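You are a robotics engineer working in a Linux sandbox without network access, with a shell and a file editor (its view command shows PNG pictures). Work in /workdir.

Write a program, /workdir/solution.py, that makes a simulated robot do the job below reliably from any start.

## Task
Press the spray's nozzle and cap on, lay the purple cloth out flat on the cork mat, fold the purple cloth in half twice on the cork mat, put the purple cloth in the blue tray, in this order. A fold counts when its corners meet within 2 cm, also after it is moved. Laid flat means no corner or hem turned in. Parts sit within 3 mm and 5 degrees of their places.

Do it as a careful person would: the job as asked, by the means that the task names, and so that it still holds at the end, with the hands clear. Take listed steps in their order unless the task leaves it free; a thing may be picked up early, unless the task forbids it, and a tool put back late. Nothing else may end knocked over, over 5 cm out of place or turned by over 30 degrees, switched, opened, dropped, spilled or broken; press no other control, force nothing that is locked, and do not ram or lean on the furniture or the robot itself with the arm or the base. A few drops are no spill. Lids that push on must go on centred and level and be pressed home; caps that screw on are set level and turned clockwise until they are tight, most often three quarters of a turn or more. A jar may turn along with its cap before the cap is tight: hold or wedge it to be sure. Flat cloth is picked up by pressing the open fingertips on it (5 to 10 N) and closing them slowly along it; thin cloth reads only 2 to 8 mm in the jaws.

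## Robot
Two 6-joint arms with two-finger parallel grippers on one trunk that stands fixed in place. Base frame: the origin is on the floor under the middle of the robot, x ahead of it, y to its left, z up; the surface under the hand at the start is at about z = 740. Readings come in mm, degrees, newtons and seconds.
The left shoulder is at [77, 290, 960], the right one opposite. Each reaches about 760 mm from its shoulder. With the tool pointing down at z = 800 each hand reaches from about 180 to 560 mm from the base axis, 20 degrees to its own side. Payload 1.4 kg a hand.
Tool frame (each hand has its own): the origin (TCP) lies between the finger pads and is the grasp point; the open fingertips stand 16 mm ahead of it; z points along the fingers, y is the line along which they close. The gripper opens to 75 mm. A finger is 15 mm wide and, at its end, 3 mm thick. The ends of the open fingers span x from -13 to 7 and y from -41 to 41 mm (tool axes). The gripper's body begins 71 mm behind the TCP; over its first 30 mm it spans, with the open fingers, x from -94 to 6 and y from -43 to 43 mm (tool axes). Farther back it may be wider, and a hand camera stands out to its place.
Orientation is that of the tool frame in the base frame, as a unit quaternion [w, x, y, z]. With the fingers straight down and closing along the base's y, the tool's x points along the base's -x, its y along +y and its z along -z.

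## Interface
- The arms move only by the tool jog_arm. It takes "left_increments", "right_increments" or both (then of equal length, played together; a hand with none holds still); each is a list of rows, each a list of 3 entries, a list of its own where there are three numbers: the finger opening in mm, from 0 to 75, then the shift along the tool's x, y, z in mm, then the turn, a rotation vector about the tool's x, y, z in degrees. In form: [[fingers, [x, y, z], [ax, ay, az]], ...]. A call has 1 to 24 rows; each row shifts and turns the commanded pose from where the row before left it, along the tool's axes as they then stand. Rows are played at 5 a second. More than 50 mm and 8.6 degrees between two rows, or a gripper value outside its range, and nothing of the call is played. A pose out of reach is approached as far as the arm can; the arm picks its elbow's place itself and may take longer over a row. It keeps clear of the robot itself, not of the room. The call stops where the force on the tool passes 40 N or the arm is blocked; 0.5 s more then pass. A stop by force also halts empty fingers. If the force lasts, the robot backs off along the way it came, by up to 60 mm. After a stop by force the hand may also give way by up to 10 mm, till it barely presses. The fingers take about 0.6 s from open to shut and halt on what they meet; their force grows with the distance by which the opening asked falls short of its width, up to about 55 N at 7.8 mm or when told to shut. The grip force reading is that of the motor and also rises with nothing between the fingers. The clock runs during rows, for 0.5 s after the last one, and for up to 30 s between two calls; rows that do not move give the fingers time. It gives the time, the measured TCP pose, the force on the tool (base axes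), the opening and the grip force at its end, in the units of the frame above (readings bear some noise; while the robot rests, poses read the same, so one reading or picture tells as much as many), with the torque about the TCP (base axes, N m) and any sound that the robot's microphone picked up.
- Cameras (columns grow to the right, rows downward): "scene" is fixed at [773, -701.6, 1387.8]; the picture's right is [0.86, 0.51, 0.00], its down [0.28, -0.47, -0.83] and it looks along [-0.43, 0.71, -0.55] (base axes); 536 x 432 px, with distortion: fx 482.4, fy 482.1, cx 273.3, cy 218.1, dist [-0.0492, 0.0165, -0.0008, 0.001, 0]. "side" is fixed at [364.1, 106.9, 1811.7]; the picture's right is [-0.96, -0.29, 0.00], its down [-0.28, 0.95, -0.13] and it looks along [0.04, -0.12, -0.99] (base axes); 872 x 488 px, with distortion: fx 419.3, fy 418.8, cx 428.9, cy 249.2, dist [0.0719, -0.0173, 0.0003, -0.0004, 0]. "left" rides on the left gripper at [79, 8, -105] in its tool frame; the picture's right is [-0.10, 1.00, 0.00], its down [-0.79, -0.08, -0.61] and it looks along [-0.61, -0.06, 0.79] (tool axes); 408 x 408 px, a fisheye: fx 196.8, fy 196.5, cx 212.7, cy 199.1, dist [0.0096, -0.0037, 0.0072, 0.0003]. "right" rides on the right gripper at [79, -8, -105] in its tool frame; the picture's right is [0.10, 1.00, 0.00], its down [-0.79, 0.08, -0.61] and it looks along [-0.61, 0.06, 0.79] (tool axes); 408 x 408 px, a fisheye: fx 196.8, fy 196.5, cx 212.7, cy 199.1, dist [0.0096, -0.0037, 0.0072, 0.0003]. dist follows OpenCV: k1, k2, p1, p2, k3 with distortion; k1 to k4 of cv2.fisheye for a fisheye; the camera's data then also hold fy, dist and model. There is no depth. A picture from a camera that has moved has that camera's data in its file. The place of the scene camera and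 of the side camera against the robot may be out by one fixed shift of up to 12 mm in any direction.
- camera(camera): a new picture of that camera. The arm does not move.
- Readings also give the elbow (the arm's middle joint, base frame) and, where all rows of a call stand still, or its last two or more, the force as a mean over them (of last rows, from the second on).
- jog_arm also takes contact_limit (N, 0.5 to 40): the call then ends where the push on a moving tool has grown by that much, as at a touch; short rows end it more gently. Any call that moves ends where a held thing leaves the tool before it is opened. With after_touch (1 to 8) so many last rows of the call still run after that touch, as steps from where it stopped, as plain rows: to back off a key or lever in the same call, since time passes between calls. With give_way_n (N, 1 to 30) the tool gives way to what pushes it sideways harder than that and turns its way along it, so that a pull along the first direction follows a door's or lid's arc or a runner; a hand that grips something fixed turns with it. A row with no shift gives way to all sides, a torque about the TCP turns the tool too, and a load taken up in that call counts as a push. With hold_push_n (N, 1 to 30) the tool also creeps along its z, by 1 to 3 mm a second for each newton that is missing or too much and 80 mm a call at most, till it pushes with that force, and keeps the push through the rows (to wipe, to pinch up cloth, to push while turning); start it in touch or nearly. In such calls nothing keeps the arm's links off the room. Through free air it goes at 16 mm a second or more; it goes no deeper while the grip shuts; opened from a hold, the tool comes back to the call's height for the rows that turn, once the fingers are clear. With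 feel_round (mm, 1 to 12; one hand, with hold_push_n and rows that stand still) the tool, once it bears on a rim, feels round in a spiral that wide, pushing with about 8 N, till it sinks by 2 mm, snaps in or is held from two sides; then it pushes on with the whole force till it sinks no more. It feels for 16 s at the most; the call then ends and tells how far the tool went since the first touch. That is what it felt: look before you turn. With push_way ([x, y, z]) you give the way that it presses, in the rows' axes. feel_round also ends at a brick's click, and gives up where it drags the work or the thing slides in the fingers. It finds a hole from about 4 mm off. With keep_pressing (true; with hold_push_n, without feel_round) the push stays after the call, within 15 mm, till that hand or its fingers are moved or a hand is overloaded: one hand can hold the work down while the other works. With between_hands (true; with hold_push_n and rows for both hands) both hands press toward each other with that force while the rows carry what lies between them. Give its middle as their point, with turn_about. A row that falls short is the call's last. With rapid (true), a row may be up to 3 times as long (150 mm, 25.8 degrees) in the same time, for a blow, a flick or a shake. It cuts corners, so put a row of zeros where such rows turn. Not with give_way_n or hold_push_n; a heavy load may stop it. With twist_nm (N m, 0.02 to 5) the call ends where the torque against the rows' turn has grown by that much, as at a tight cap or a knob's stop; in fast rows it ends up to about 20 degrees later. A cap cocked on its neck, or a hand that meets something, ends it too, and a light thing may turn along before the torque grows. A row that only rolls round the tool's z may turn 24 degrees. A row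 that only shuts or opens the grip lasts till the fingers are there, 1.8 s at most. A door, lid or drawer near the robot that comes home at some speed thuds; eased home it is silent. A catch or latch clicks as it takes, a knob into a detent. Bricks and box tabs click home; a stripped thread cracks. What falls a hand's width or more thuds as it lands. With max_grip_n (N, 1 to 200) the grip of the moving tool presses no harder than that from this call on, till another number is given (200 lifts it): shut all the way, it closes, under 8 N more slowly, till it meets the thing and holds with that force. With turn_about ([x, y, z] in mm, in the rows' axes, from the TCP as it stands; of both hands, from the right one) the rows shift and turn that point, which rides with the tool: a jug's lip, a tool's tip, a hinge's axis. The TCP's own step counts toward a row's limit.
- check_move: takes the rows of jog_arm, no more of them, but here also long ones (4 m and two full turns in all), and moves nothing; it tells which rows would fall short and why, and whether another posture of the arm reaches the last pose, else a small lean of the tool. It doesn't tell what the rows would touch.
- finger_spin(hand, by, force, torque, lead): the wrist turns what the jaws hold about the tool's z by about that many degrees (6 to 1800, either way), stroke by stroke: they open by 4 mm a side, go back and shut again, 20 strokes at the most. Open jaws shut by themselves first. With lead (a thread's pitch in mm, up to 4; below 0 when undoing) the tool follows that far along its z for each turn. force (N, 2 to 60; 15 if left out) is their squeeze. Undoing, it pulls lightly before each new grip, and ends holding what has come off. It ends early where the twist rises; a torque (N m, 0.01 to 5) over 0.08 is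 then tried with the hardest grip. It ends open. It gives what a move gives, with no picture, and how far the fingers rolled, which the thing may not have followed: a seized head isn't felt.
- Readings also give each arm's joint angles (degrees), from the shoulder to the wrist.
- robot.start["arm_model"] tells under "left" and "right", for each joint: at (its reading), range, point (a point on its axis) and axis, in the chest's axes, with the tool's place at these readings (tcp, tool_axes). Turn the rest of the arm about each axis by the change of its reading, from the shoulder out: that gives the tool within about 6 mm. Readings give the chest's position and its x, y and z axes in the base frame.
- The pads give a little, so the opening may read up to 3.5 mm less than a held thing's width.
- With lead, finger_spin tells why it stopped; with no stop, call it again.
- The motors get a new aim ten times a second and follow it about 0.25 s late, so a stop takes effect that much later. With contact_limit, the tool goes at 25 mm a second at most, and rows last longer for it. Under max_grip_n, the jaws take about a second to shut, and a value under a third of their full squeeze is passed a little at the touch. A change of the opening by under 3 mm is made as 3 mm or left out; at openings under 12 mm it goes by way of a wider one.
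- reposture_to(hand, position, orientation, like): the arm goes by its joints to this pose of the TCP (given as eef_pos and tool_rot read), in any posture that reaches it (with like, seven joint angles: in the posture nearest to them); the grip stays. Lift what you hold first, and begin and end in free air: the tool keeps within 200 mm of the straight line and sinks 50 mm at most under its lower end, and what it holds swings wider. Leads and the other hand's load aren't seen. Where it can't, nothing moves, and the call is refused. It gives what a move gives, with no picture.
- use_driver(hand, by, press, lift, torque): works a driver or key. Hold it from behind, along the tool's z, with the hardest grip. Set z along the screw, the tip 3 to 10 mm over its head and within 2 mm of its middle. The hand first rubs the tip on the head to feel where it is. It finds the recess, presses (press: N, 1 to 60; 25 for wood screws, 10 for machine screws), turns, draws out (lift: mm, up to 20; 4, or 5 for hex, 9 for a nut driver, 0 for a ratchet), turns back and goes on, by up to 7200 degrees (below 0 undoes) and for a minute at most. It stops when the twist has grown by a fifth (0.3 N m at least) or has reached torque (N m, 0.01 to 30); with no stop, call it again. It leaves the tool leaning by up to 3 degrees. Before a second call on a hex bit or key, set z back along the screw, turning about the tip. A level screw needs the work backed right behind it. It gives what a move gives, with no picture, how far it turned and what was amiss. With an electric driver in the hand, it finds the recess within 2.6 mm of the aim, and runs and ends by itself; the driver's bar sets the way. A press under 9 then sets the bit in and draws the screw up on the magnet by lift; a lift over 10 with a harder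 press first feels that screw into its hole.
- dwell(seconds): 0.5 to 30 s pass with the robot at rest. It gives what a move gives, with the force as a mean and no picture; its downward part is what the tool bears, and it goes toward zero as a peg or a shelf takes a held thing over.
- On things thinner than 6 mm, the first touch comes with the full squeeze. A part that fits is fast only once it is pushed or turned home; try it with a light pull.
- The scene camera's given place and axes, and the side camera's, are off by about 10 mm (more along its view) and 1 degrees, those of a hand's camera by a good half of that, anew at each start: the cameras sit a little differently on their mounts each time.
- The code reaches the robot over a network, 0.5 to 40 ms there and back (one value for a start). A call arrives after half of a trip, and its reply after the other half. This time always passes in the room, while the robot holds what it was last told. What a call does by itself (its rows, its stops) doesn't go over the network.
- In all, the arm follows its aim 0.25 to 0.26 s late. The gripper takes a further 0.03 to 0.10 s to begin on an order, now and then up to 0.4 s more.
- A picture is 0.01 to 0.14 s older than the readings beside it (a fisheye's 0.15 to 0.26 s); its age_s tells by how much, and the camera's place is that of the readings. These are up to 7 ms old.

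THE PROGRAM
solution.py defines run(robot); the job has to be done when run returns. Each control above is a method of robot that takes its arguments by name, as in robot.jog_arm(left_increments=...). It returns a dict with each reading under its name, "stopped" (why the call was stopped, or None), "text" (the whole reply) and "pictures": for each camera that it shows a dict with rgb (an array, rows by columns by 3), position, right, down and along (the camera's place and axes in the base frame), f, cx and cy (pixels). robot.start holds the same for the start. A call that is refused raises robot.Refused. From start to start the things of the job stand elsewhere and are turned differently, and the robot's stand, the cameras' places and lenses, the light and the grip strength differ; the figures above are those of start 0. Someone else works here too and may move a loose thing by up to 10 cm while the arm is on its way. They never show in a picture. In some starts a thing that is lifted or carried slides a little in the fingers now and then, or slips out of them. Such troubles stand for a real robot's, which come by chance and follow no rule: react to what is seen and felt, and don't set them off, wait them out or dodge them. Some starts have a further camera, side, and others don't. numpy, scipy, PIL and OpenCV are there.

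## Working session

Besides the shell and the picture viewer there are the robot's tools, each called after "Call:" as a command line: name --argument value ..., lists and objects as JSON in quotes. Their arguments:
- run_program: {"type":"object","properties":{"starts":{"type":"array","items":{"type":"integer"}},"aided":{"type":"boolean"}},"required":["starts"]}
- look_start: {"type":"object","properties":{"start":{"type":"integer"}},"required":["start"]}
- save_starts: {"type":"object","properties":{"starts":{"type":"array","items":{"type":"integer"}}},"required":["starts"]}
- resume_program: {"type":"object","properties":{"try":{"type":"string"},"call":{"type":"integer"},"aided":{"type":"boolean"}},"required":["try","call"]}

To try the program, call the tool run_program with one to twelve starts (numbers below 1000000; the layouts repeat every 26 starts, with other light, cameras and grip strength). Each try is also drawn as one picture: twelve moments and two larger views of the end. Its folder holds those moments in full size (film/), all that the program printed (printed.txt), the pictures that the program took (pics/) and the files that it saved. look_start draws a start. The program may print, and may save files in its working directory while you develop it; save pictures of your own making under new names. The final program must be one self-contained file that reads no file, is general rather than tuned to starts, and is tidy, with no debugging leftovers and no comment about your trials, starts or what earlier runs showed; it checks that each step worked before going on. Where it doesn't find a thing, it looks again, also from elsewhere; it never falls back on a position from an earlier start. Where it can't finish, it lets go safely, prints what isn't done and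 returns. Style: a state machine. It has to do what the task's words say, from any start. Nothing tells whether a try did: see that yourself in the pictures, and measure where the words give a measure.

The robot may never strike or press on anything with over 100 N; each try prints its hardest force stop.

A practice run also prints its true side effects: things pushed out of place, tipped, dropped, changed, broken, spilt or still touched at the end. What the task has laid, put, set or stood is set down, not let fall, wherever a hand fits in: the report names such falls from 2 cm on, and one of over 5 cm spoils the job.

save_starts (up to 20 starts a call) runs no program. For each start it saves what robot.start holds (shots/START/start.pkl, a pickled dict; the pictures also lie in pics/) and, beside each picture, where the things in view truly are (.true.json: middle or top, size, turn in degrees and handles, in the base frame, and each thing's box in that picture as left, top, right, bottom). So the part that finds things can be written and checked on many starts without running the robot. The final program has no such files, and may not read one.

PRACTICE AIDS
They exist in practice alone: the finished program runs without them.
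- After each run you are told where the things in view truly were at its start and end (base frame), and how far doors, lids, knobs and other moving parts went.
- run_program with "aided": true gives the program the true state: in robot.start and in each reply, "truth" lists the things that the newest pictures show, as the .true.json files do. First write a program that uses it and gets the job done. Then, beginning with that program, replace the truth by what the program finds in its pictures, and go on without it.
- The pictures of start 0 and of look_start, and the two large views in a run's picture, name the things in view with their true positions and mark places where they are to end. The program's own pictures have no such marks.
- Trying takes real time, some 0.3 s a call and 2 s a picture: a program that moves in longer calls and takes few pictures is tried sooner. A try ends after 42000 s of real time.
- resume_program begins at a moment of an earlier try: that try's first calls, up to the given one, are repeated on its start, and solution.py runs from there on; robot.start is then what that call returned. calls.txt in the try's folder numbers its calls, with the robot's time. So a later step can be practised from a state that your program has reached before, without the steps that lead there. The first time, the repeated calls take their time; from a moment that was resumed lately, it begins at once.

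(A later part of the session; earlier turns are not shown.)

Call:
run_program --starts '[309,23,49,75,101,127,19,45,71,97,123,149]' --aided true

```text
start 309: the program ran to its end; ended at 452 s after 390 calls; force stops 0; side effects: none; picture: runs/149_start309/film.png
truly, at the start (base frame, mm): screen spray bottle middle [651.0, -265.0, 797.0], turned -25.0 degrees; black spray nozzle middle [417.0, -266.0, 748.0], turned 79.0 degrees; teal spray cap middle [362.0, -373.0, 753.0], turned -176.0 degrees; purple cloth middle [456.0, 296.0, 758.0], its own corners [[540.0, 304.0, 741.0], [505.0, 225.0, 747.0], [371.0, 290.0, 741.0], [473.0, 379.0, 744.0]], 26% lying open; cork mat top [488.0, -20.0, 743.0], turned -90.0 degrees; blue tray top [683.0, 310.0, 744.0], turned -90.0 degrees; new display middle [441.0, -406.0, 755.0], turned -90.0 degrees; steel display retainer middle [508.0, -557.0, 775.0], turned -90.0 degrees; cracked display middle [508.0, -557.0, 775.0], turned -90.0 degrees; blue keypad cover middle [508.0, -583.0, 777.0], turned -90.0 degrees; small parts board middle [513.0, -406.0, 746.0], turned -90.0 degrees
truly, at the end (base frame, mm): screen spray bottle middle [655.0, -265.0, 797.0], turned -25.0 degrees; black spray nozzle middle [655.0, -264.0, 854.0], turned -2.0 degrees; teal spray cap middle [389.0, -171.0, 756.0], turned 6.0 degrees; purple cloth middle [456.0, 296.0, 758.0], its own corners [[540.0, 304.0, 741.0], [505.0, 225.0, 747.0], [371.0, 290.0, 741.0], [473.0, 379.0, 744.0]], 26% lying open; cork mat top [488.0, -20.0, 743.0], turned -90.0 degrees; blue tray top [683.0, 310.0, 744.0], turned -90.0 degrees; new display middle [441.0, -406.0, 755.0], turned -90.0 degrees; small parts board middle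 [513.0, -406.0, 746.0], turned -90.0 degrees; steel display retainer middle [508.0, -557.0, 775.0], turned -90.0 degrees; cracked display middle [508.0, -557.0, 775.0], turned -90.0 degrees; blue keypad cover middle [508.0, -583.0, 777.0], turned -90.0 degrees

start 23: the program ran to its end; ended at 292 s after 257 calls; force stops 0; side effects: none; picture: runs/149_start23/film.png
truly, at the start (base frame, mm): screen spray bottle middle [651.0, -265.0, 797.0], turned -25.0 degrees; black spray nozzle middle [417.0, -266.0, 748.0], turned 78.0 degrees; teal spray cap middle [362.0, -373.0, 753.0], turned -177.0 degrees; purple cloth middle [456.0, 295.0, 758.0], its own corners [[540.0, 304.0, 741.0], [505.0, 225.0, 747.0], [371.0, 290.0, 741.0], [474.0, 379.0, 744.0]], 26% lying open; cork mat top [488.0, -20.0, 743.0], turned -90.0 degrees; blue tray top [683.0, 310.0, 744.0], turned -90.0 degrees; new display middle [441.0, -406.0, 755.0], turned -90.0 degrees; steel display retainer middle [508.0, -557.0, 775.0], turned -90.0 degrees; cracked display middle [508.0, -557.0, 775.0], turned -90.0 degrees; blue keypad cover middle [508.0, -583.0, 777.0], turned -90.0 degrees; small parts board middle [513.0, -406.0, 746.0], turned -90.0 degrees
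truly, at the end (base frame, mm): screen spray bottle middle [653.0, -266.0, 797.0], turned -25.0 degrees; black spray nozzle middle [653.0, -266.0, 854.0], turned 94.0 degrees; teal spray cap middle [653.0, -266.0, 850.0], turned 116.0 degrees; purple cloth middle [456.0, 295.0, 758.0], its own corners [[540.0, 304.0, 741.0], [505.0, 225.0, 747.0], [371.0, 290.0, 741.0], [474.0, 379.0, 744.0]], 26% lying open; cork mat top [488.0, -20.0, 743.0], turned -90.0 degrees; blue tray top [683.0, 310.0, 744.0], turned -90.0 degrees; small parts board middle [513.0, -406.0, 746.0], turned -90.0 degrees; new display middle [441.0, -406.0, 755.0], turned -90.0 degrees; steel display retainer middle [508.0, -557.0, 775.0], turned -90.0 degrees; cracked display middle [508.0, -557.0, 775.0], turned -90.0 degrees; keypad cellphone leaflet middle [747.0, -583.0, 873.0], turned -90.0 degrees; blue keypad cover middle [508.0, -583.0, 777.0], turned -90.0 degrees

start 49: the program ran to its end; ended at 445 s after 387 calls; force stops 1, the hardest at 41 N; side effects: cl spray is still touched; picture: runs/149_start49/film.png
truly, at the start (base frame, mm): screen spray bottle middle [651.0, -265.0, 797.0], turned -25.0 degrees; black spray nozzle middle [417.0, -266.0, 748.0], turned 79.0 degrees; teal spray cap middle [362.0, -373.0, 753.0], turned -176.0 degrees; purple cloth middle [456.0, 296.0, 758.0], its own corners [[540.0, 304.0, 741.0], [505.0, 225.0, 747.0], [371.0, 290.0, 741.0], [473.0, 379.0, 744.0]], 26% lying open; cork mat top [488.0, -20.0, 743.0], turned -90.0 degrees; blue tray top [683.0, 310.0, 744.0], turned -90.0 degrees; new display middle [441.0, -406.0, 755.0], turned -90.0 degrees; cracked display middle [508.0, -557.0, 775.0], turned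 -90.0 degrees; blue keypad cover middle [508.0, -583.0, 777.0], turned -90.0 degrees; small parts board middle [513.0, -406.0, 746.0], turned -90.0 degrees
truly, at the end (base frame, mm): screen spray bottle middle [655.0, -268.0, 797.0], turned -27.0 degrees; black spray nozzle middle [655.0, -268.0, 854.0], turned 64.0 degrees; teal spray cap middle [655.0, -268.0, 850.0], turned 73.0 degrees; purple cloth middle [456.0, 296.0, 758.0], its own corners [[540.0, 304.0, 741.0], [505.0, 225.0, 747.0], [371.0, 290.0, 741.0], [473.0, 379.0, 744.0]], 26% lying open; cork mat top [488.0, -20.0, 743.0], turned -90.0 degrees; blue tray top [683.0, 310.0, 744.0], turned -90.0 degrees; small parts board middle [513.0, -406.0, 746.0], turned -90.0 degrees; new display middle [441.0, -406.0, 755.0], turned -90.0 degrees; cracked display middle [508.0, -557.0, 775.0], turned -90.0 degrees; keypad cellphone leaflet middle [747.0, -583.0, 873.0], turned -90.0 degrees; blue keypad cover middle [508.0, -583.0, 777.0], turned -90.0 degrees

start 75: the program ran to its end; ended at 284 s after 254 calls; force stops 0; side effects: none; picture: runs/149_start75/film.png
truly, at the start (base frame, mm): screen spray bottle middle [651.0, -265.0, 797.0], turned -25.0 degrees; black spray nozzle middle [417.0, -266.0, 748.0], turned 78.0 degrees; teal spray cap middle [362.0, -373.0, 753.0], turned -177.0 degrees; purple cloth middle [456.0, 295.0, 758.0], its own corners [[540.0, 304.0, 741.0], [505.0, 225.0, 747.0], [371.0, 290.0, 741.0], [474.0, 379.0, 744.0]], 26% lying open; cork mat top [488.0, -20.0, 743.0], turned -90.0 degrees; blue tray top [683.0, 310.0, 744.0], turned -90.0 degrees; new display middle [441.0, -406.0, 755.0], turned -90.0 degrees; cracked display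 middle [508.0, -557.0, 775.0], turned -90.0 degrees; blue keypad cover middle [508.0, -583.0, 777.0], turned -90.0 degrees; small parts board middle [513.0, -406.0, 746.0], turned -90.0 degrees
truly, at the end (base frame, mm): screen spray bottle middle [652.0, -266.0, 797.0], turned -25.0 degrees; black spray nozzle middle [652.0, -266.0, 854.0], turned 57.0 degrees; teal spray cap middle [652.0, -266.0, 850.0], turned 120.0 degrees; purple cloth middle [456.0, 295.0, 758.0], its own corners [[540.0, 304.0, 741.0], [505.0, 225.0, 747.0], [371.0, 290.0, 741.0], [474.0, 379.0, 744.0]], 26% lying open; cork mat top [488.0, -20.0, 743.0], turned -90.0 degrees; blue tray top [683.0, 310.0, 744.0], turned -90.0 degrees; small parts board middle [513.0, -406.0, 746.0], turned -90.0 degrees; new display middle [441.0, -405.0, 755.0], turned -89.0 degrees; cracked display middle [508.0, -557.0, 775.0], turned -90.0 degrees; keypad cellphone leaflet middle [747.0, -583.0, 873.0], turned -90.0 degrees; blue keypad cover middle [508.0, -583.0, 777.0], turned -90.0 degrees

start 101: the program ran to its end; ended at 425 s after 388 calls; force stops 0; side effects: kp display is still touched; picture: runs/149_start101/film.png
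truly, at the start (base frame, mm): screen spray bottle middle [651.0, -265.0, 797.0], turned -25.0 degrees; black spray nozzle middle [417.0, -266.0, 748.0], turned 79.0 degrees; teal spray cap middle [362.0, -373.0, 753.0], turned -176.0 degrees; purple cloth middle [456.0, 296.0, 758.0], its own corners [[540.0, 304.0, 741.0], [505.0, 225.0, 747.0], [371.0, 290.0, 741.0], [473.0, 379.0, 744.0]], 26% lying open; cork mat top [488.0, -20.0, 743.0], turned -90.0 degrees; blue tray top [683.0, 310.0, 744.0], turned -90.0 degrees; new display middle [441.0, -406.0, 755.0], turned -90.0 degrees; cracked display middle [508.0, -557.0, 775.0], turned -90.0 degrees; blue keypad cover middle [508.0, -583.0, 777.0], turned -90.0 degrees; small parts board middle [513.0, -406.0, 746.0], turned -90.0 degrees
truly, at the end (base frame, mm): screen spray bottle middle [652.0, -266.0, 797.0], turned -26.0 degrees; black spray nozzle middle [652.0, -266.0, 854.0], turned 54.0 degrees; teal spray cap middle [325.0, -424.0, 753.0], turned 122.0 degrees; purple cloth middle [456.0, 296.0, 758.0], its own corners [[540.0, 304.0, 741.0], [505.0, 225.0, 747.0], [371.0, 290.0, 741.0], [473.0, 379.0, 744.0]], 26% lying open; cork mat top [488.0, -20.0, 743.0], turned -90.0 degrees; blue tray top [683.0, 310.0, 744.0], turned -90.0 degrees; new display middle [442.0, -407.0, 755.0], turned -87.0 degrees; small parts board middle [513.0, -406.0, 746.0], turned -90.0 degrees; steel display retainer middle [508.0, -557.0, 775.0], turned -90.0 degrees; cracked display middle [508.0, -557.0, 775.0], turned -90.0 degrees; blue keypad cover middle [508.0, -583.0, 777.0], turned -90.0 degrees; red scrap tray middle [513.0, -751.0, 752.0], turned -90.0 degrees; keypad cellphone leaflet middle [747.0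, -583.0, 873.0], turned -90.0 degrees

start 127: the program ran to its end; ended at 581 s after 542 calls; force stops 0; side effects: none; picture: runs/149_start127/film.png
truly, at the start (base frame, mm): screen spray bottle middle [651.0, -265.0, 797.0], turned -25.0 degrees; black spray nozzle middle [417.0, -266.0, 748.0], turned 79.0 degrees; teal spray cap middle [362.0, -373.0, 753.0], turned -176.0 degrees; purple cloth middle [456.0, 296.0, 758.0], its own corners [[540.0, 304.0, 741.0], [505.0, 225.0, 747.0], [371.0, 290.0, 741.0], [473.0, 379.0, 744.0]], 26% lying open; cork mat top [488.0, -20.0, 743.0], turned -90.0 degrees; blue tray top [683.0, 310.0, 744.0], turned -90.0 degrees; new display middle [441.0, -406.0, 755.0], turned -90.0 degrees; steel display retainer middle [508.0, -557.0, 775.0], turned -90.0 degrees; cracked display middle [508.0, -557.0, 775.0], turned -90.0 degrees; blue keypad cover middle [508.0, -583.0, 777.0], turned -90.0 degrees; small parts board middle [513.0, -406.0, 746.0], turned -90.0 degrees
truly, at the end (base frame, mm): screen spray bottle middle [575.0, -256.0, 761.0], turned -96.0 degrees; black spray nozzle middle [393.0, -172.0, 751.0], turned -20.0 degrees; teal spray cap middle [362.0, -373.0, 753.0], turned -176.0 degrees; purple cloth middle [456.0, 296.0, 758.0], its own corners [[540.0, 304.0, 741.0], [505.0, 225.0, 747.0], [371.0, 290.0, 741.0], [473.0, 379.0, 744.0]], 26% lying open; cork mat top [488.0, -20.0, 743.0], turned -90.0 degrees; blue tray top [683.0, 310.0, 744.0], turned -90.0 degrees; new display middle [441.0, -406.0, 755.0], turned -90.0 degrees; small parts board middle [513.0, -406.0, 746.0], turned -90.0 degrees; steel display retainer middle [508.0, -557.0, 775.0], turned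 -90.0 degrees; cracked display middle [508.0, -557.0, 775.0], turned -90.0 degrees; blue keypad cover middle [508.0, -583.0, 777.0], turned -90.0 degrees

start 19: the program ran to its end; ended at 438 s after 284 calls; force stops 0; side effects: none; picture: runs/149_start19/film.png
truly, at the start (base frame, mm): screen spray bottle middle [672.0, -320.0, 797.0], turned -100.0 degrees; black spray nozzle middle [499.0, -357.0, 748.0], turned 77.0 degrees; teal spray cap middle [400.0, -345.0, 753.0], turned -159.0 degrees; purple cloth middle [443.0, 279.0, 760.0], its own corners [[512.0, 337.0, 746.0], [509.0, 250.0, 741.0], [369.0, 229.0, 741.0], [363.0, 367.0, 741.0]], 28% lying open; cork mat top [488.0, -70.0, 743.0], turned -90.0 degrees; blue tray top [683.0, 260.0, 744.0], turned -90.0 degrees; new display middle [441.0, -456.0, 755.0], turned -90.0 degrees; cracked display middle [508.0, -607.0, 775.0], turned -90.0 degrees; small parts board middle [513.0, -456.0, 746.0], turned -90.0 degrees; blue keypad cover middle [508.0, -633.0, 777.0], turned -90.0 degrees
truly, at the end (base frame, mm): screen spray bottle middle [672.0, -320.0, 797.0], turned -100.0 degrees; black spray nozzle middle [672.0, -324.0, 858.0], turned 45.0 degrees; teal spray cap middle [400.0, -345.0, 753.0], turned -159.0 degrees; purple cloth middle [443.0, 279.0, 760.0], its own corners [[512.0, 337.0, 746.0], [509.0, 250.0, 741.0], [369.0, 229.0, 741.0], [363.0, 367.0, 741.0]], 28% lying open; cork mat top [488.0, -70.0, 743.0], turned -90.0 degrees; blue tray top [683.0, 260.0, 744.0], turned -90.0 degrees; small parts board middle [513.0, -456.0, 746.0], turned -90.0 degrees; new display middle [441.0, -456.0, 755.0], turned -90.0 degrees; keypad cellphone leaflet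 middle [747.0, -633.0, 873.0], turned -90.0 degrees; cracked display middle [508.0, -607.0, 775.0], turned -90.0 degrees

start 45: the program ran to its end; ended at 438 s after 411 calls; force stops 0; side effects: none; picture: runs/149_start45/film.png
truly, at the start (base frame, mm): screen spray bottle middle [672.0, -320.0, 797.0], turned -100.0 degrees; black spray nozzle middle [499.0, -357.0, 748.0], turned 77.0 degrees; teal spray cap middle [400.0, -345.0, 753.0], turned -159.0 degrees; purple cloth middle [443.0, 279.0, 760.0], its own corners [[512.0, 337.0, 746.0], [509.0, 250.0, 741.0], [369.0, 229.0, 741.0], [363.0, 367.0, 741.0]], 28% lying open; cork mat top [488.0, -70.0, 743.0], turned -90.0 degrees; blue tray top [683.0, 260.0, 744.0], turned -90.0 degrees; new display middle [441.0, -456.0, 755.0], turned -90.0 degrees; steel display retainer middle [508.0, -607.0, 775.0], turned -90.0 degrees; cracked display middle [508.0, -607.0, 775.0], turned -90.0 degrees; small parts board middle [513.0, -456.0, 746.0], turned -90.0 degrees; blue keypad cover middle [508.0, -633.0, 777.0], turned -90.0 degrees
truly, at the end (base frame, mm): screen spray bottle middle [669.0, -319.0, 797.0], turned -100.0 degrees; black spray nozzle middle [669.0, -319.0, 854.0], turned 44.0 degrees; teal spray cap middle [400.0, -345.0, 753.0], turned -159.0 degrees; purple cloth middle [443.0, 279.0, 760.0], its own corners [[512.0, 337.0, 746.0], [509.0, 250.0, 741.0], [369.0, 229.0, 741.0], [363.0, 367.0, 741.0]], 28% lying open; cork mat top [488.0, -70.0, 743.0], turned -90.0 degrees; blue tray top [683.0, 260.0, 744.0], turned -90.0 degrees; small parts board middle [513.0, -456.0, 746.0], turned -90.0 degrees; new display middle [441.0, -456.0, 755.0],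 turned -90.0 degrees; keypad cellphone leaflet middle [747.0, -633.0, 873.0], turned -90.0 degrees; steel display retainer middle [508.0, -607.0, 775.0], turned -90.0 degrees; cracked display middle [508.0, -607.0, 775.0], turned -90.0 degrees; blue keypad cover middle [508.0, -633.0, 777.0], turned -90.0 degrees

start 71: the program ran to its end; ended at 421 s after 388 calls; force stops 0; side effects: none; picture: runs/149_start71/film.png
truly, at the start (base frame, mm): screen spray bottle middle [672.0, -320.0, 797.0], turned -100.0 degrees; black spray nozzle middle [499.0, -357.0, 748.0], turned 77.0 degrees; teal spray cap middle [400.0, -345.0, 753.0], turned -159.0 degrees; purple cloth middle [443.0, 279.0, 760.0], its own corners [[512.0, 337.0, 746.0], [509.0, 250.0, 741.0], [369.0, 229.0, 741.0], [363.0, 367.0, 741.0]], 28% lying open; cork mat top [488.0, -70.0, 743.0], turned -90.0 degrees; blue tray top [683.0, 260.0, 744.0], turned -90.0 degrees; new display middle [441.0, -456.0, 755.0], turned -90.0 degrees; cracked display middle [508.0, -607.0, 775.0], turned -90.0 degrees; small parts board middle [513.0, -456.0, 746.0], turned -90.0 degrees; blue keypad cover middle [508.0, -633.0, 777.0], turned -90.0 degrees
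truly, at the end (base frame, mm): screen spray bottle middle [649.0, -320.0, 797.0], turned -100.0 degrees; black spray nozzle middle [385.0, -166.0, 751.0], turned 4.0 degrees; teal spray cap middle [400.0, -345.0, 753.0], turned -159.0 degrees; purple cloth middle [443.0, 279.0, 760.0], its own corners [[512.0, 337.0, 746.0], [509.0, 250.0, 741.0], [369.0, 229.0, 741.0], [363.0, 367.0, 741.0]], 28% lying open; cork mat top [488.0, -70.0, 743.0], turned -90.0 degrees; blue tray top [683.0, 260.0, 744.0], turned -90.0 degrees; new display middle [441.0, -456.0, 755.0], turned -90.0 degrees; small parts board middle [513.0, -456.0, 746.0], turned -90.0 degrees; cracked display middle [508.0, -607.0, 775.0], turned -90.0 degrees

start 97: the program ran to its end; ended at 316 s after 279 calls; force stops 0; side effects: none; picture: runs/149_start97/film.png
truly, at the start (base frame, mm): screen spray bottle middle [672.0, -320.0, 797.0], turned -100.0 degrees; black spray nozzle middle [499.0, -357.0, 748.0], turned 77.0 degrees; teal spray cap middle [400.0, -345.0, 753.0], turned -159.0 degrees; purple cloth middle [443.0, 279.0, 760.0], its own corners [[512.0, 337.0, 746.0], [509.0, 250.0, 741.0], [369.0, 229.0, 741.0], [363.0, 367.0, 741.0]], 28% lying open; cork mat top [488.0, -70.0, 743.0], turned -90.0 degrees; blue tray top [683.0, 260.0, 744.0], turned -90.0 degrees; new display middle [441.0, -456.0, 755.0], turned -90.0 degrees; cracked display middle [508.0, -607.0, 775.0], turned -90.0 degrees; small parts board middle [513.0, -456.0, 746.0], turned -90.0 degrees; blue keypad cover middle [508.0, -633.0, 777.0], turned -90.0 degrees
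truly, at the end (base frame, mm): screen spray bottle middle [674.0, -320.0, 797.0], turned -103.0 degrees; black spray nozzle middle [674.0, -320.0, 854.0], turned 54.0 degrees; teal spray cap middle [674.0, -320.0, 850.0], turned 79.0 degrees; purple cloth middle [443.0, 279.0, 760.0], its own corners [[512.0, 337.0, 746.0], [509.0, 250.0, 741.0], [369.0, 229.0, 741.0], [363.0, 367.0, 741.0]], 28% lying open; cork mat top [488.0, -70.0, 743.0], turned -90.0 degrees; blue tray top [683.0, 260.0, 744.0], turned -90.0 degrees; small parts board middle [513.0, -456.0, 746.0], turned -90.0 degrees; new display middle [441.0, -456.0, 755.0], turned -90.0 degrees; cracked display middle [508.0, -607.0, 775.0], turned -90.0 degrees; keypad cellphone leaflet middle [747.0, -633.0, 873.0], turned -90.0 degrees; blue keypad cover middle [508.0, -633.0, 777.0], turned -90.0 degrees

start 123: the program ran to its end; ended at 337 s after 304 calls; force stops 0; side effects: none; picture: runs/149_start123/film.png
truly, at the start (base frame, mm): screen spray bottle middle [672.0, -320.0, 797.0], turned -100.0 degrees; black spray nozzle middle [499.0, -357.0, 748.0], turned 77.0 degrees; teal spray cap middle [400.0, -345.0, 753.0], turned -159.0 degrees; purple cloth middle [443.0, 279.0, 760.0], its own corners [[512.0, 337.0, 746.0], [509.0, 250.0, 741.0], [369.0, 229.0, 741.0], [363.0, 367.0, 741.0]], 28% lying open; cork mat top [488.0, -70.0, 743.0], turned -90.0 degrees; blue tray top [683.0, 260.0, 744.0], turned -90.0 degrees; new display middle [441.0, -456.0, 755.0], turned -90.0 degrees; cracked display middle [508.0, -607.0, 775.0], turned -90.0 degrees; small parts board middle [513.0, -456.0, 746.0], turned -90.0 degrees; blue keypad cover middle [508.0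, -633.0, 777.0], turned -90.0 degrees
truly, at the end (base frame, mm): screen spray bottle middle [669.0, -319.0, 797.0], turned -100.0 degrees; black spray nozzle middle [669.0, -319.0, 854.0], turned 47.0 degrees; teal spray cap middle [669.0, -319.0, 850.0], turned 79.0 degrees; purple cloth middle [443.0, 279.0, 760.0], its own corners [[512.0, 337.0, 746.0], [509.0, 250.0, 741.0], [369.0, 229.0, 741.0], [363.0, 367.0, 741.0]], 28% lying open; cork mat top [488.0, -70.0, 743.0], turned -90.0 degrees; blue tray top [683.0, 260.0, 744.0], turned -90.0 degrees; small parts board middle [513.0, -456.0, 746.0], turned -90.0 degrees; new display middle [441.0, -456.0, 755.0], turned -90.0 degrees; cracked display middle [508.0, -607.0, 775.0], turned -90.0 degrees; keypad cellphone leaflet middle [747.0, -633.0, 873.0], turned -90.0 degrees; blue keypad cover middle [508.0, -633.0, 777.0], turned -90.0 degrees

start 149: the program ran to its end; ended at 440 s after 404 calls; force stops 0; side effects: none; picture: runs/149_start149/film.png
truly, at the start (base frame, mm): screen spray bottle middle [672.0, -320.0, 797.0], turned -100.0 degrees; black spray nozzle middle [499.0, -357.0, 748.0], turned 77.0 degrees; teal spray cap middle [400.0, -345.0, 753.0], turned -159.0 degrees; purple cloth middle [443.0, 279.0, 760.0], its own corners [[512.0, 337.0, 746.0], [509.0, 250.0, 741.0], [369.0, 229.0, 741.0], [363.0, 367.0, 741.0]], 28% lying open; cork mat top [488.0, -70.0, 743.0], turned -90.0 degrees; blue tray top [683.0, 260.0, 744.0], turned -90.0 degrees; new display middle [441.0, -456.0, 755.0], turned -90.0 degrees; cracked display middle [508.0, -607.0, 775.0], turned -90.0 degrees; small parts board middle [513.0, -456.0, 746.0], turned -90.0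 degrees; blue keypad cover middle [508.0, -633.0, 777.0], turned -90.0 degrees
truly, at the end (base frame, mm): screen spray bottle middle [673.0, -320.0, 797.0], turned -99.0 degrees; black spray nozzle middle [418.0, -246.0, 750.0], turned 127.0 degrees; teal spray cap middle [400.0, -345.0, 753.0], turned -159.0 degrees; purple cloth middle [443.0, 279.0, 760.0], its own corners [[512.0, 337.0, 746.0], [509.0, 250.0, 741.0], [369.0, 229.0, 741.0], [363.0, 367.0, 741.0]], 28% lying open; cork mat top [488.0, -70.0, 743.0], turned -90.0 degrees; blue tray top [683.0, 260.0, 744.0], turned -90.0 degrees; new display middle [441.0, -456.0, 755.0], turned -90.0 degrees; small parts board middle [513.0, -456.0, 746.0], turned -90.0 degrees; cracked display middle [508.0, -607.0, 775.0], turned -90.0 degrees; blue keypad cover middle [508.0, -633.0, 777.0], turned -90.0 degrees
```

```bash
cd /workdir; for d in runs/149_*; do echo -n "${d#runs/149_}: "; grep -E "   push |touched|pushed [-0-9]|MISALIGN|FAILED|RESULT|hangs|PRINT|   take|   turn" $d/dev.txt | sed -E 's/^\[[0-9]+\] +//; s/MISALIGN ahead (\S+) side (\S+) z (\S+).*/M\1,\2,\3/; s/touched /t/; s/pushed /p/; s/(\.[0-9])[0-9]+/\1/g; s/False/N/; s/True/SNAP/; s/^(take|turn)( \w+)? (\([^)]*\)).*/\1\3/; s/FAILED the (.{0,28}).*/F:\1/; s/RESULT (\w+) (\[[^]]*\]).*/R \1\2/' | tr '\n' ' ' | cut -c1-1100; echo; done
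```

```text
start101: take(5, 38) push (-14, 38) -104.4 M1.8,0.3,-2.3 t6.7 p-0.0 19.6 -10.1 2.2 N M0.1,0.5,-1.8 t5.6 p-2.0 25.0 -29.3 -17.9 SNAP R nozzle[0.  0.  0.9] turn(4, -33) F:cap is not where it was seen turn(29, -40) F:fingers did not come down ro turn(29, -40) F:fingers did not come down ro turn(29, -40) F:fingers did not come down ro turn(35, -40) F:fingers did not come down ro turn(29, -40) F:fingers did not come down ro turn(29, -40) F:fingers did not come down ro 

start123: take(9, 38) F:nozzle is not where it was s take(-9, 38) push (-20, 38) 167.8 M-1.0,0.6,0.1 t0.1 p0.0 18.9 -11.1 -5.3 N M-1.5,0.2,1.6 t-1.6 p2.0 18.5 -14.2 -10.1 SNAP R nozzle[ 0.   0.  -1.2] turn(19, -35) take(19, 35) push (-9, 36) 171.1 M-1.4,0.5,0.3 t-23.4 p0.0 10.9 -7.5 -7.0 SNAP R cap[ 0.   0.  -1.1] 

start127: take(9, 38) push (19, 38) -111.5 M3.6,0.4,-2.3 t5.9 p-0.0 31.9 -21.7 -10.0 N M6.0,-1.3,-1.7 t1.4 p-2.0 36.9 -19.5 -12.4 N F:bottle has moved  push (-60, 38) 33.4 M19.7,5.8,35.5 t-11.6 p0.0 0.7 0.0 -5.9 N M16.7,6.6,35.2 t-12.1 p2.0 0.0 0.0 -6.4 N M16.5,6.3,34.7 t-12.0 p3.5 0.5 0.0 -6.3 N M15.8,4.9,36.0 t-11.9 p-1.8 0.1 0.0 -6.2 N M15.6,6.2,35.0 t-11.5 p-3.5 0.7 0.0 -5.8 N M14.8,5.3,34.5 t-12.2 p1.0 0.8 0.0 -6.5 N F:part did not go on the bottl take(25, 22) push (0, 22) -117.1 M16.3,-2.6,35.5 t-13.0 p0.0 0.3 0.0 -7.3 N M18.2,-3.0,34.7 t-12.3 p2.0 0.2 0.0 -6.6 N M17.6,-2.9,34.9 t-12.3 p3.5 0.5 0.0 -6.6 N M17.1,-3.0,34.8 t-12.2 p-1.8 0.4 0.0 -6.5 N M17.2,-3.0,35.7 t-11.8 p-3.5 0.0 0.0 -6.1 N M17.0,-3.1,35.7 t-11.7 p1.0 0.5 0.0 -6.0 N F:part did not go on the bottl 

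start149: take(-25, 38) push (9, 38) 170.0 M-4.6,1.5,4.3 t-4.2 p0.0 24.8 -20.6 -19.2 N M-6.0,0.9,5.5 t-11.3 p2.0 0.0 0.0 -5.6 N M-5.6,0.6,5.7 t-3.2 p3.5 20.2 -10.2 -7.8 N M-5.8,1.1,5.2 t-4.1 p-1.8 20.1 -9.9 -8.3 N M-6.3,0.5,6.3 t-5.0 p-3.5 25.0 -19.6 -18.9 N M-6.9,1.2,6.9 t-11.4 p1.0 1.6 0.0 -5.7 N F:nozzle slipped out of the fi take(20, 38) push (4, 38) 168.9 F:nozzle slipped out of the fi turn(29, -30) F:nozzle is not where it was s turn(70, 45) F:nozzle slipped out of the fi 

start19: take(9, 38) push (-20, 38) 167.1 M-6.3,0.3,8.1 t-9.7 p0.0 1.3 -2.8 -6.8 N M6.5,-0.6,-16.0 t-6.8 p2.0 25.0 -19.9 -21.1 N hangs R nozzle[0.  0.  3.1] R nozzle[0.  0.  0.4] F:nozzle is not on the bottle  F:nozzle is not where it was s F:nozzle is not where it was s F:nozzle is not where it was s 

start23: take(5, 38) push (19, 38) -107.6 M1.3,-0.4,-2.5 t3.5 p-0.0 18.5 -15.2 -6.0 SNAP R nozzle[0.  0.  1.1] turn(4, -35) take(25, 38) push (20, 38) -106.3 M0.9,-0.5,-1.8 t-18.0 p0.0 19.4 -12.7 -6.8 SNAP R cap[0. 0. 1.] 

start309: take(4, 35) push (0, 35) -107.8 F:nozzle slipped out of the fi turn(14, 45) take(25, 35) push (9, 35) -111.7 M2.9,-0.5,-2.2 t2.0 p-0.0 17.7 -13.2 -5.4 SNAP R nozzle[0.  0.  0.6] turn(4, -35) take(25, 38) push (-14, 38) -108.2 F:cap slipped out of the finge F:bottle is not to be seen sta turn(-65, 42) 

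start45: take(-25, 38) push (-19, 38) 166.8 M-5.9,0.5,5.8 t-5.3 p0.0 25.4 -21.0 -20.6 N M-8.9,-1.4,8.0 t-12.0 p2.0 0.0 0.0 -6.3 N M-8.0,-0.2,6.9 t-4.8 p3.5 24.6 -20.2 -19.4 N M-8.7,-0.8,7.3 t-11.9 p-1.8 0.3 0.0 -6.2 N M-8.2,-0.5,8.9 t-11.5 p-3.5 0.3 0.0 -5.8 N M-8.5,-0.8,8.4 t-6.2 p1.0 19.3 -9.5 -10.1 N F:part did not go on the bottl take(25, 38) push (-14, 37) 171.3 M-4.4,-0.3,4.5 t-4.3 p0.0 26.8 -21.4 -20.1 N M-6.0,-0.1,5.9 t-11.6 p2.0 -0.0 0.0 -5.9 N M-6.3,-0.1,5.6 t-6.2 p3.5 15.2 -13.8 -14.3 SNAP 

start49: take(5, 38) F:nozzle is not where it was s take(-5, 38) push (-15, 38) -108.2 M2.0,0.1,-1.9 t5.7 p-0.0 30.9 -21.1 -9.6 N M6.2,-0.1,-2.7 t0.2 p-2.0 36.6 -17.8 -11.9 N M5.2,1.0,-1.0 t-3.8 p-3.5 35.8 2.9 4.7 N M-1.2,0.0,-1.6 t6.0 p1.8 20.7 -9.5 2.1 N M2.1,0.9,-1.4 t4.0 p3.5 17.1 -13.3 -3.6 SNAP R nozzle[0.  0.  0.8] turn(4, -35) take(25, 38) push (-14, 38) -114.5 M4.4,-0.4,-4.0 t12.5 p-0.0 27.8 -53.3 -16.7 SNAP FAILED stopped in row 2 (right hand): the force on the tool passed its limit at 41 N (the readings are from after the stop); the commanded pose is now the measured one  

start71: take(9, 38) push (0, 38) 165.5 M1.1,0.7,-1.2 t2.0 p-0.0 17.3 -15.3 -7.5 N F:bottle has moved  push (-39, 38) 164.7 M-6.6,-0.8,5.6 t-11.7 p0.0 1.2 0.0 -6.0 N M-8.4,-0.7,7.3 t-12.5 p2.0 1.3 0.0 -6.8 N M-9.2,-1.3,7.9 t-12.1 p3.5 0.4 0.0 -6.4 N M-9.7,-1.1,8.2 t-12.0 p-1.8 0.1 0.0 -6.3 N M-9.0,-1.1,8.3 t-12.0 p-3.5 0.5 0.0 -6.3 N M-9.7,-1.2,7.9 t-11.7 p1.0 0.3 0.0 -6.0 N F:part did not go on the bottl turn(-40, 48) 

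start75: take(5, 38) push (-14, 38) -106.4 M2.7,-0.1,-1.8 t3.5 p-0.0 19.9 -14.5 -5.3 SNAP R nozzle[0.  0.  0.5] turn(4, -35) take(25, 38) push (19, 38) -107.6 M0.9,-0.4,-1.3 t-18.7 p0.0 16.1 -9.5 -4.2 SNAP R cap[0.  0.  0.6] 

start97: take(9, 38) push (-9, 38) 166.5 M-0.3,1.3,0.1 t-1.7 p0.0 16.8 -13.3 -9.3 SNAP R nozzle[ 0.  0. -2.] turn(19, -35) F:cap slipped out of the finge take(25, 38) push (-20, 38) 169.4 M1.7,0.4,-3.6 t-7.0 p0.0 5.7 -18.7 -1.8 N M0.1,1.0,-3.0 t-21.3 p2.0 17.3 -11.0 -8.4 SNAP R cap[ 0.   0.  -0.8] 
```

```bash
cd /workdir && sed -n '1,175p' src/parts.py
```

```text
# ---------------------------------------------------------------- seeing the spray's parts

def teal(image):
    """How far green and blue stand above red, and the pixels of the label's and cap's colour."""
    red, green, blue = np.moveaxis(image, -1, 0)
    rise = np.minimum(green, blue) - red
    return rise, (rise > 0.27 * green + 0.012) & (np.abs(blue - green) < 0.6 * rise)


def black(image):
    """How dark each pixel is, and the pixels of the nozzle's colour."""
    return -0.35 * np.minimum(image[..., 0], 1.0), (image.max(-1) < 0.42) & (np.ptp(image, axis=-1) < 0.12)


def at_pixels(image, pixels):
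    pixels = pixels.astype(np.float32).reshape(-1, pixels.shape[-2], 2)
    return cv2.remap(image.astype(np.float32), pixels[..., 0], pixels[..., 1], cv2.INTER_CUBIC, borderMode=cv2.BORDER_REPLICATE)


class Cylinder:
    """A round part of one colour, fitted to its outline in any number of views."""

    solid = True

    def __init__(self, centre, axis=UP):
        self.centre, self.axis = np.array(centre, float), axis

    def contour(self, view):
        """Points on the outline, with their outward normals and lengths in the picture."""
        height = (view.origin - self.centre) @ self.axis
        eye = view.origin - self.centre - height * self.axis
        edge, half = np.arccos(self.radius / max(norm(eye), self.radius)), self.length / 2
        upper = 2 * np.pi - edge if self.solid and height > half else -edge
        lower = edge - 2 * np.pi if self.solid and height < -half else edge
        legs = [(edge, -half, edge, half), (edge, half, upper, half), (-edge, half, -edge, -half), (-edge, -half, lower, -half)]
        angle, offset = np.vstack([np.linspace(leg[:2], leg[2:], 16, endpoint=False) for leg in legs]).T[..., None]
        points = self.centre + offset * self.axis + self.radius * (
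            np.cos(angle) * unit(eye) + np.sin(angle) * np.cross(self.axis, unit(eye)))
        pixels = view.project(points)
        normals = (np.roll(pixels, -1, 0) - np.roll(pixels, 1, 0))[:, ::-1] * [0.5, -0.5]
        return points, unit(normals) * np.sign((normals * (pixels - pixels.mean(0))).sum()), norm(normals)

    def scale(self, view):
        return view.focal[0] / norm(self.centre - view.origin)

    def scores(self, view, contrast, shifts, step):
        """How well the outline lies on the colour's edge, for each shift of the part."""
        points, normals, lengths = self.contour(view)
        pixels, reach = view.project(points + shifts[:, None]), 0.8 + step * self.scale(view)
        rise = sum(at_pixels(contrast, pixels - gap * normals) - at_pixels(contrast, pixels + gap * normals)
                   for gap in (reach, 0.45 * reach))
        return np.tanh(np.maximum(rise, 0.0) / 0.5) @ lengths

    def fit(self, views, steps=(1.0, 0.3, 0.1), ways=np.eye(3)[:2]):
        """Slide the part along some ways, and turn it if it lies on its side, till its outline fits the views."""
        contrasts = [self.colour(view.image)[0] for view in views]
        grid = (np.indices([9] * len(ways)).reshape(len(ways), -1).T - 4) @ np.array(ways)
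        grid = grid[np.argsort(norm(grid))]
        for step in steps:
            turns = [0.0] if self.upright else vec(0, -1, 1, -2, 2, -3, 3) * (25.0 if step > 3.0 else 3.0 * step)
            tried = [type(self)(self.centre, rot(2, turn) @ self.axis) for turn in turns]
            scores = np.array([sum(part.scores(view, contrast, grid * step, step) for view, contrast in zip(views, contrasts))
                               for part in tried])
            turn, shift = np.unravel_index(scores.argmax(), scores.shape)
            self.centre, self.axis, self.score = self.centre + grid[shift] * step, tried[turn].axis, scores.max()
        return self

    def agreement(self, view):
        """The share of the outline that has the part's colour inside it and an edge on it."""
        points, normals, lengths = self.contour(view)
        contrast, mask = self.colour(view.image)
        pixels, gap = view.project(points), 1.0 + 0.8 * self.scale(view)
        inside, outside = pixels - gap * normals, pixels + gap * normals
        good = (at_pixels(contrast, inside) - at_pixels(contrast, outside) > 0.045) & (at_pixels(mask, inside - 0.5 * gap * normals) > 0.5)
        return float((good & view.shows(pixels))[0] @ lengths / lengths.sum())

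    @property
    def upright(self):
        return abs(self.axis[2]) > 0.7

    @property
    def height(self):
        """The middle's height over what the part rests on."""
        return self.length / 2 if self.upright else self.radius

    @property
    def post(self):
        radius = self.radius if self.upright else np.hypot(self.radius, self.length / 2)
        return self.centre, radius, self.centre[2] + self.height

    @classmethod
    def rested(cls, views, mat, place, steps):
        """The part near a place on the bench, standing or lying, whichever fits the views better."""
        parts = [cls(place, axis) for axis in cls.attitudes]
        for part in parts:
            for some in (steps[:2], steps[2:]):
                part.centre[2] = mat.ground(part.centre) + part.height
                part.fit(views, some)
        return max(parts, key=lambda part: part.score * (cls.favour if part.upright else 1.0))

    @classmethod
    def find(cls, views, mat, others=()):
        """The best fit among the patches of the part's colour and size on the bench, or None."""
        found, tried = [], []
        for view in views:
            _, _, stats, middles = cv2.connectedComponentsWithStats(cls.colour(view.image)[1].astype(np.uint8))
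            for area, middle in zip(stats[1:, 4], middles[1:]):
                seed = cls(view.on_plane(middle, TABLE_Z + cls(np.zeros(3)).height))
                size = area / seed.scale(view) ** 2 / (2.0 * cls.radius * cls.length)
                if (0.1 < size < 2.5 and area > 12 and mat.near(seed.centre)
                        and all(norm(seed.centre - place) > cls.radius for place in tried)):
                    tried.append(seed.centre)
                    found.append(cls.rested(views, mat, seed.centre, (cls.radius / 3.2, 2.0, 1.0, 0.5)))
        found = [part for part in found if all(norm((part.centre - other.centre)[:2]) > 0.9 * (cls.radius + other.radius) for other in others)]
        support = [np.sort([part.agreement(view) for view in views])[-2:].mean() for part in found]
        log('   find', cls.__name__, [(p.centre.round(1).tolist(), round(float(s), 2)) for p, s in zip(found, support)])
        return found[int(np.argmax(support))] if found and max(support) > cls.enough else None


class Bottle(Cylinder):
    """The bottle, known by its label."""

    name, radius, length, height, enough, least = "bottle", 21.2, 60.5, 43.5, 0.29, 0.15
    colour, attitudes, favour, solid = staticmethod(teal), [UP], 1.0, False

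    @property
    def foot(self):
        return self.centre - UP * self.height

    @property
    def post(self):
        return self.centre, self.radius + 1.0, self.foot[2] + 132.0

    def orient(self, views):
        """Find the way that the label faces. It goes two thirds of the way round."""
        normals = along(np.arange(0.0, 360.0, 10.0))
        points = self.centre + normals * self.radius + UP * np.linspace(-26.0, 26.0, 7)[:, None, None]
        votes, seen = 0.0, 0.0
        for view in views:
            facing = np.maximum(normals @ unit(view.origin - self.centre), 0.0) * view.shows(view.project(self.centre))
            votes = votes + facing * (np.minimum(2.0 * at_pixels(teal(view.image)[1], view.project(points)).mean(0), 1.0) - 0.5)
            seen = seen + facing
        matches = np.tanh(4.0 * (normals @ normals.T + 0.47)) @ (votes / (seen + 0.2))
        self.front = unit(np.exp(2.0 * (matches - matches.max())) @ normals)


class Fitting(Cylinder):
    """A part that is pushed on the bottle. Once it is oriented, its axis points out of its open end.

    Heights of its rim on the bottle: near the top (entry), surely on its way (guided) and home (seat).
    The fingertips take it at a height (hold) over its rim."""

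    attitudes = [-UP, along(0.0)]

    def orient(self, views):
        """Tell the open end by the shade inside its rim. Returns whether a view showed an end well enough."""
        votes = 0.0
        for view in views:
            eye = unit(view.origin - self.centre)
            facing, near = eye @ self.axis, unit(eye - (eye @ self.axis) * self.axis)
            if abs(facing) * self.scale(view) * self.bore > 0.9 + self.bore / 6 and self.agreement(view) > 0.7:
                face = self.centre + np.sign(facing) * self.axis * self.length / 2
                ring = along(np.arange(0.0, 360.0, 30.0))[:, :2] @ [near, np.cross(self.axis, near)]
                shade, light = (np.median(at_pixels(view.image[..., 1], view.project(face + radius * ring)))
                                for radius in (0.4 * self.bore, self.rim))
                votes += np.sign(facing) * np.clip(self.dark - shade / light, -0.2, 0.2)
                log('      end', round(facing, 2), round(self.scale(view), 2), round(shade / light, 2))
        self.axis = self.axis * (-1.0 if votes < 0.0 else 1.0)
        return abs(votes) > 0.12 or (self.upright and votes == 0.0)


class Nozzle(Fitting):
    name, radius, length, bore, rim, dark, enough, least, favour = "nozzle", 7.0, 16.0, 2.5, 4.5, 0.43, 0.6, 0.35, 1.08
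```

```bash
cd /workdir && ls && wc -l src/*.py && diff -r old30/src src | head -150
```

```text
__pycache__
dev.txt
fallback.py
final.py
old28
old29
old30
pics
runs
shots
solution.py
src
start0
tools
view
   196 src/arm.py
    42 src/arm0.py
   188 src/arm_ctx20.py
   238 src/calib.py
   335 src/cloth.py
   289 src/cloth_ctx15.py
   325 src/cloth_ctx20.py
   330 src/cloth_ctx28.py
   130 src/clothsee.py
   100 src/dev.py
    14 src/dev0.py
    87 src/exp_base.py
   136 src/exp_classic.py
    66 src/exp_corner.py
    27 src/exp_damage.py
    43 src/exp_diag.py
    31 src/exp_diag2.py
    87 src/exp_diag3.py
    11 src/exp_edge.py
    42 src/exp_fold.py
   104 src/exp_fold2.py
   138 src/exp_fold3.py
    31 src/exp_fold4.py
    17 src/exp_fold5.py
    42 src/exp_job.py
    57 src/exp_lift2.py
     7 src/exp_low.py
    25 src/exp_mirror.py
    47 src/exp_mount.py
   124 src/exp_old2.py
    27 src/exp_prim.py
    43 src/exp_rake.py
    26 src/exp_rel.py
    38 src/exp_scoop.py
     7 src/exp_spray.py
    35 src/exp_sq.py
    65 src/exp_tow.py
    16 src/exp_two.py
    21 src/exp_watch.py
   295 src/fold.py
   176 src/fold_crease.py
   228 src/fold_ctx10.py
   305 src/fold_ctx15.py
   301 src/fold_ctx16.py
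   286 src/fold_ctx18.py
   297 src/fold_ctx19.py
   281 src/fold_ctx20.py
   309 src/fold_ctx21.py
   294 src/fold_ctx22.py
   282 src/fold_ctx25.py
   283 src/fold_ctx26.py
   286 src/fold_ctx28.py
   176 src/fold_old.py
   208 src/fold_slay.py
   242 src/fold_twohand.py
   371 src/job.py
   301 src/job_crease.py
   302 src/job_ctx10.py
   320 src/job_ctx15.py
   327 src/job_ctx16.py
   324 src/job_ctx18.py
   326 src/job_ctx19.py
   327 src/job_ctx20.py
   328 src/job_ctx21.py
   327 src/job_ctx22.py
   326 src/job_ctx25.py
   352 src/job_ctx26.py
   360 src/job_ctx28.py
   302 src/job_old.py
   302 src/job_slay.py
   147 src/kin.py
    27 src/main.py
   183 src/parts.py
   101 src/pile.py
   184 src/plan.py
   162 src/plan_ctx20.py
   142 src/slay.py
   261 src/spray.py
   262 src/spray_ctx20.py
    70 src/view.py
 14270 totaldiff: old30/src: No such file or directory
```

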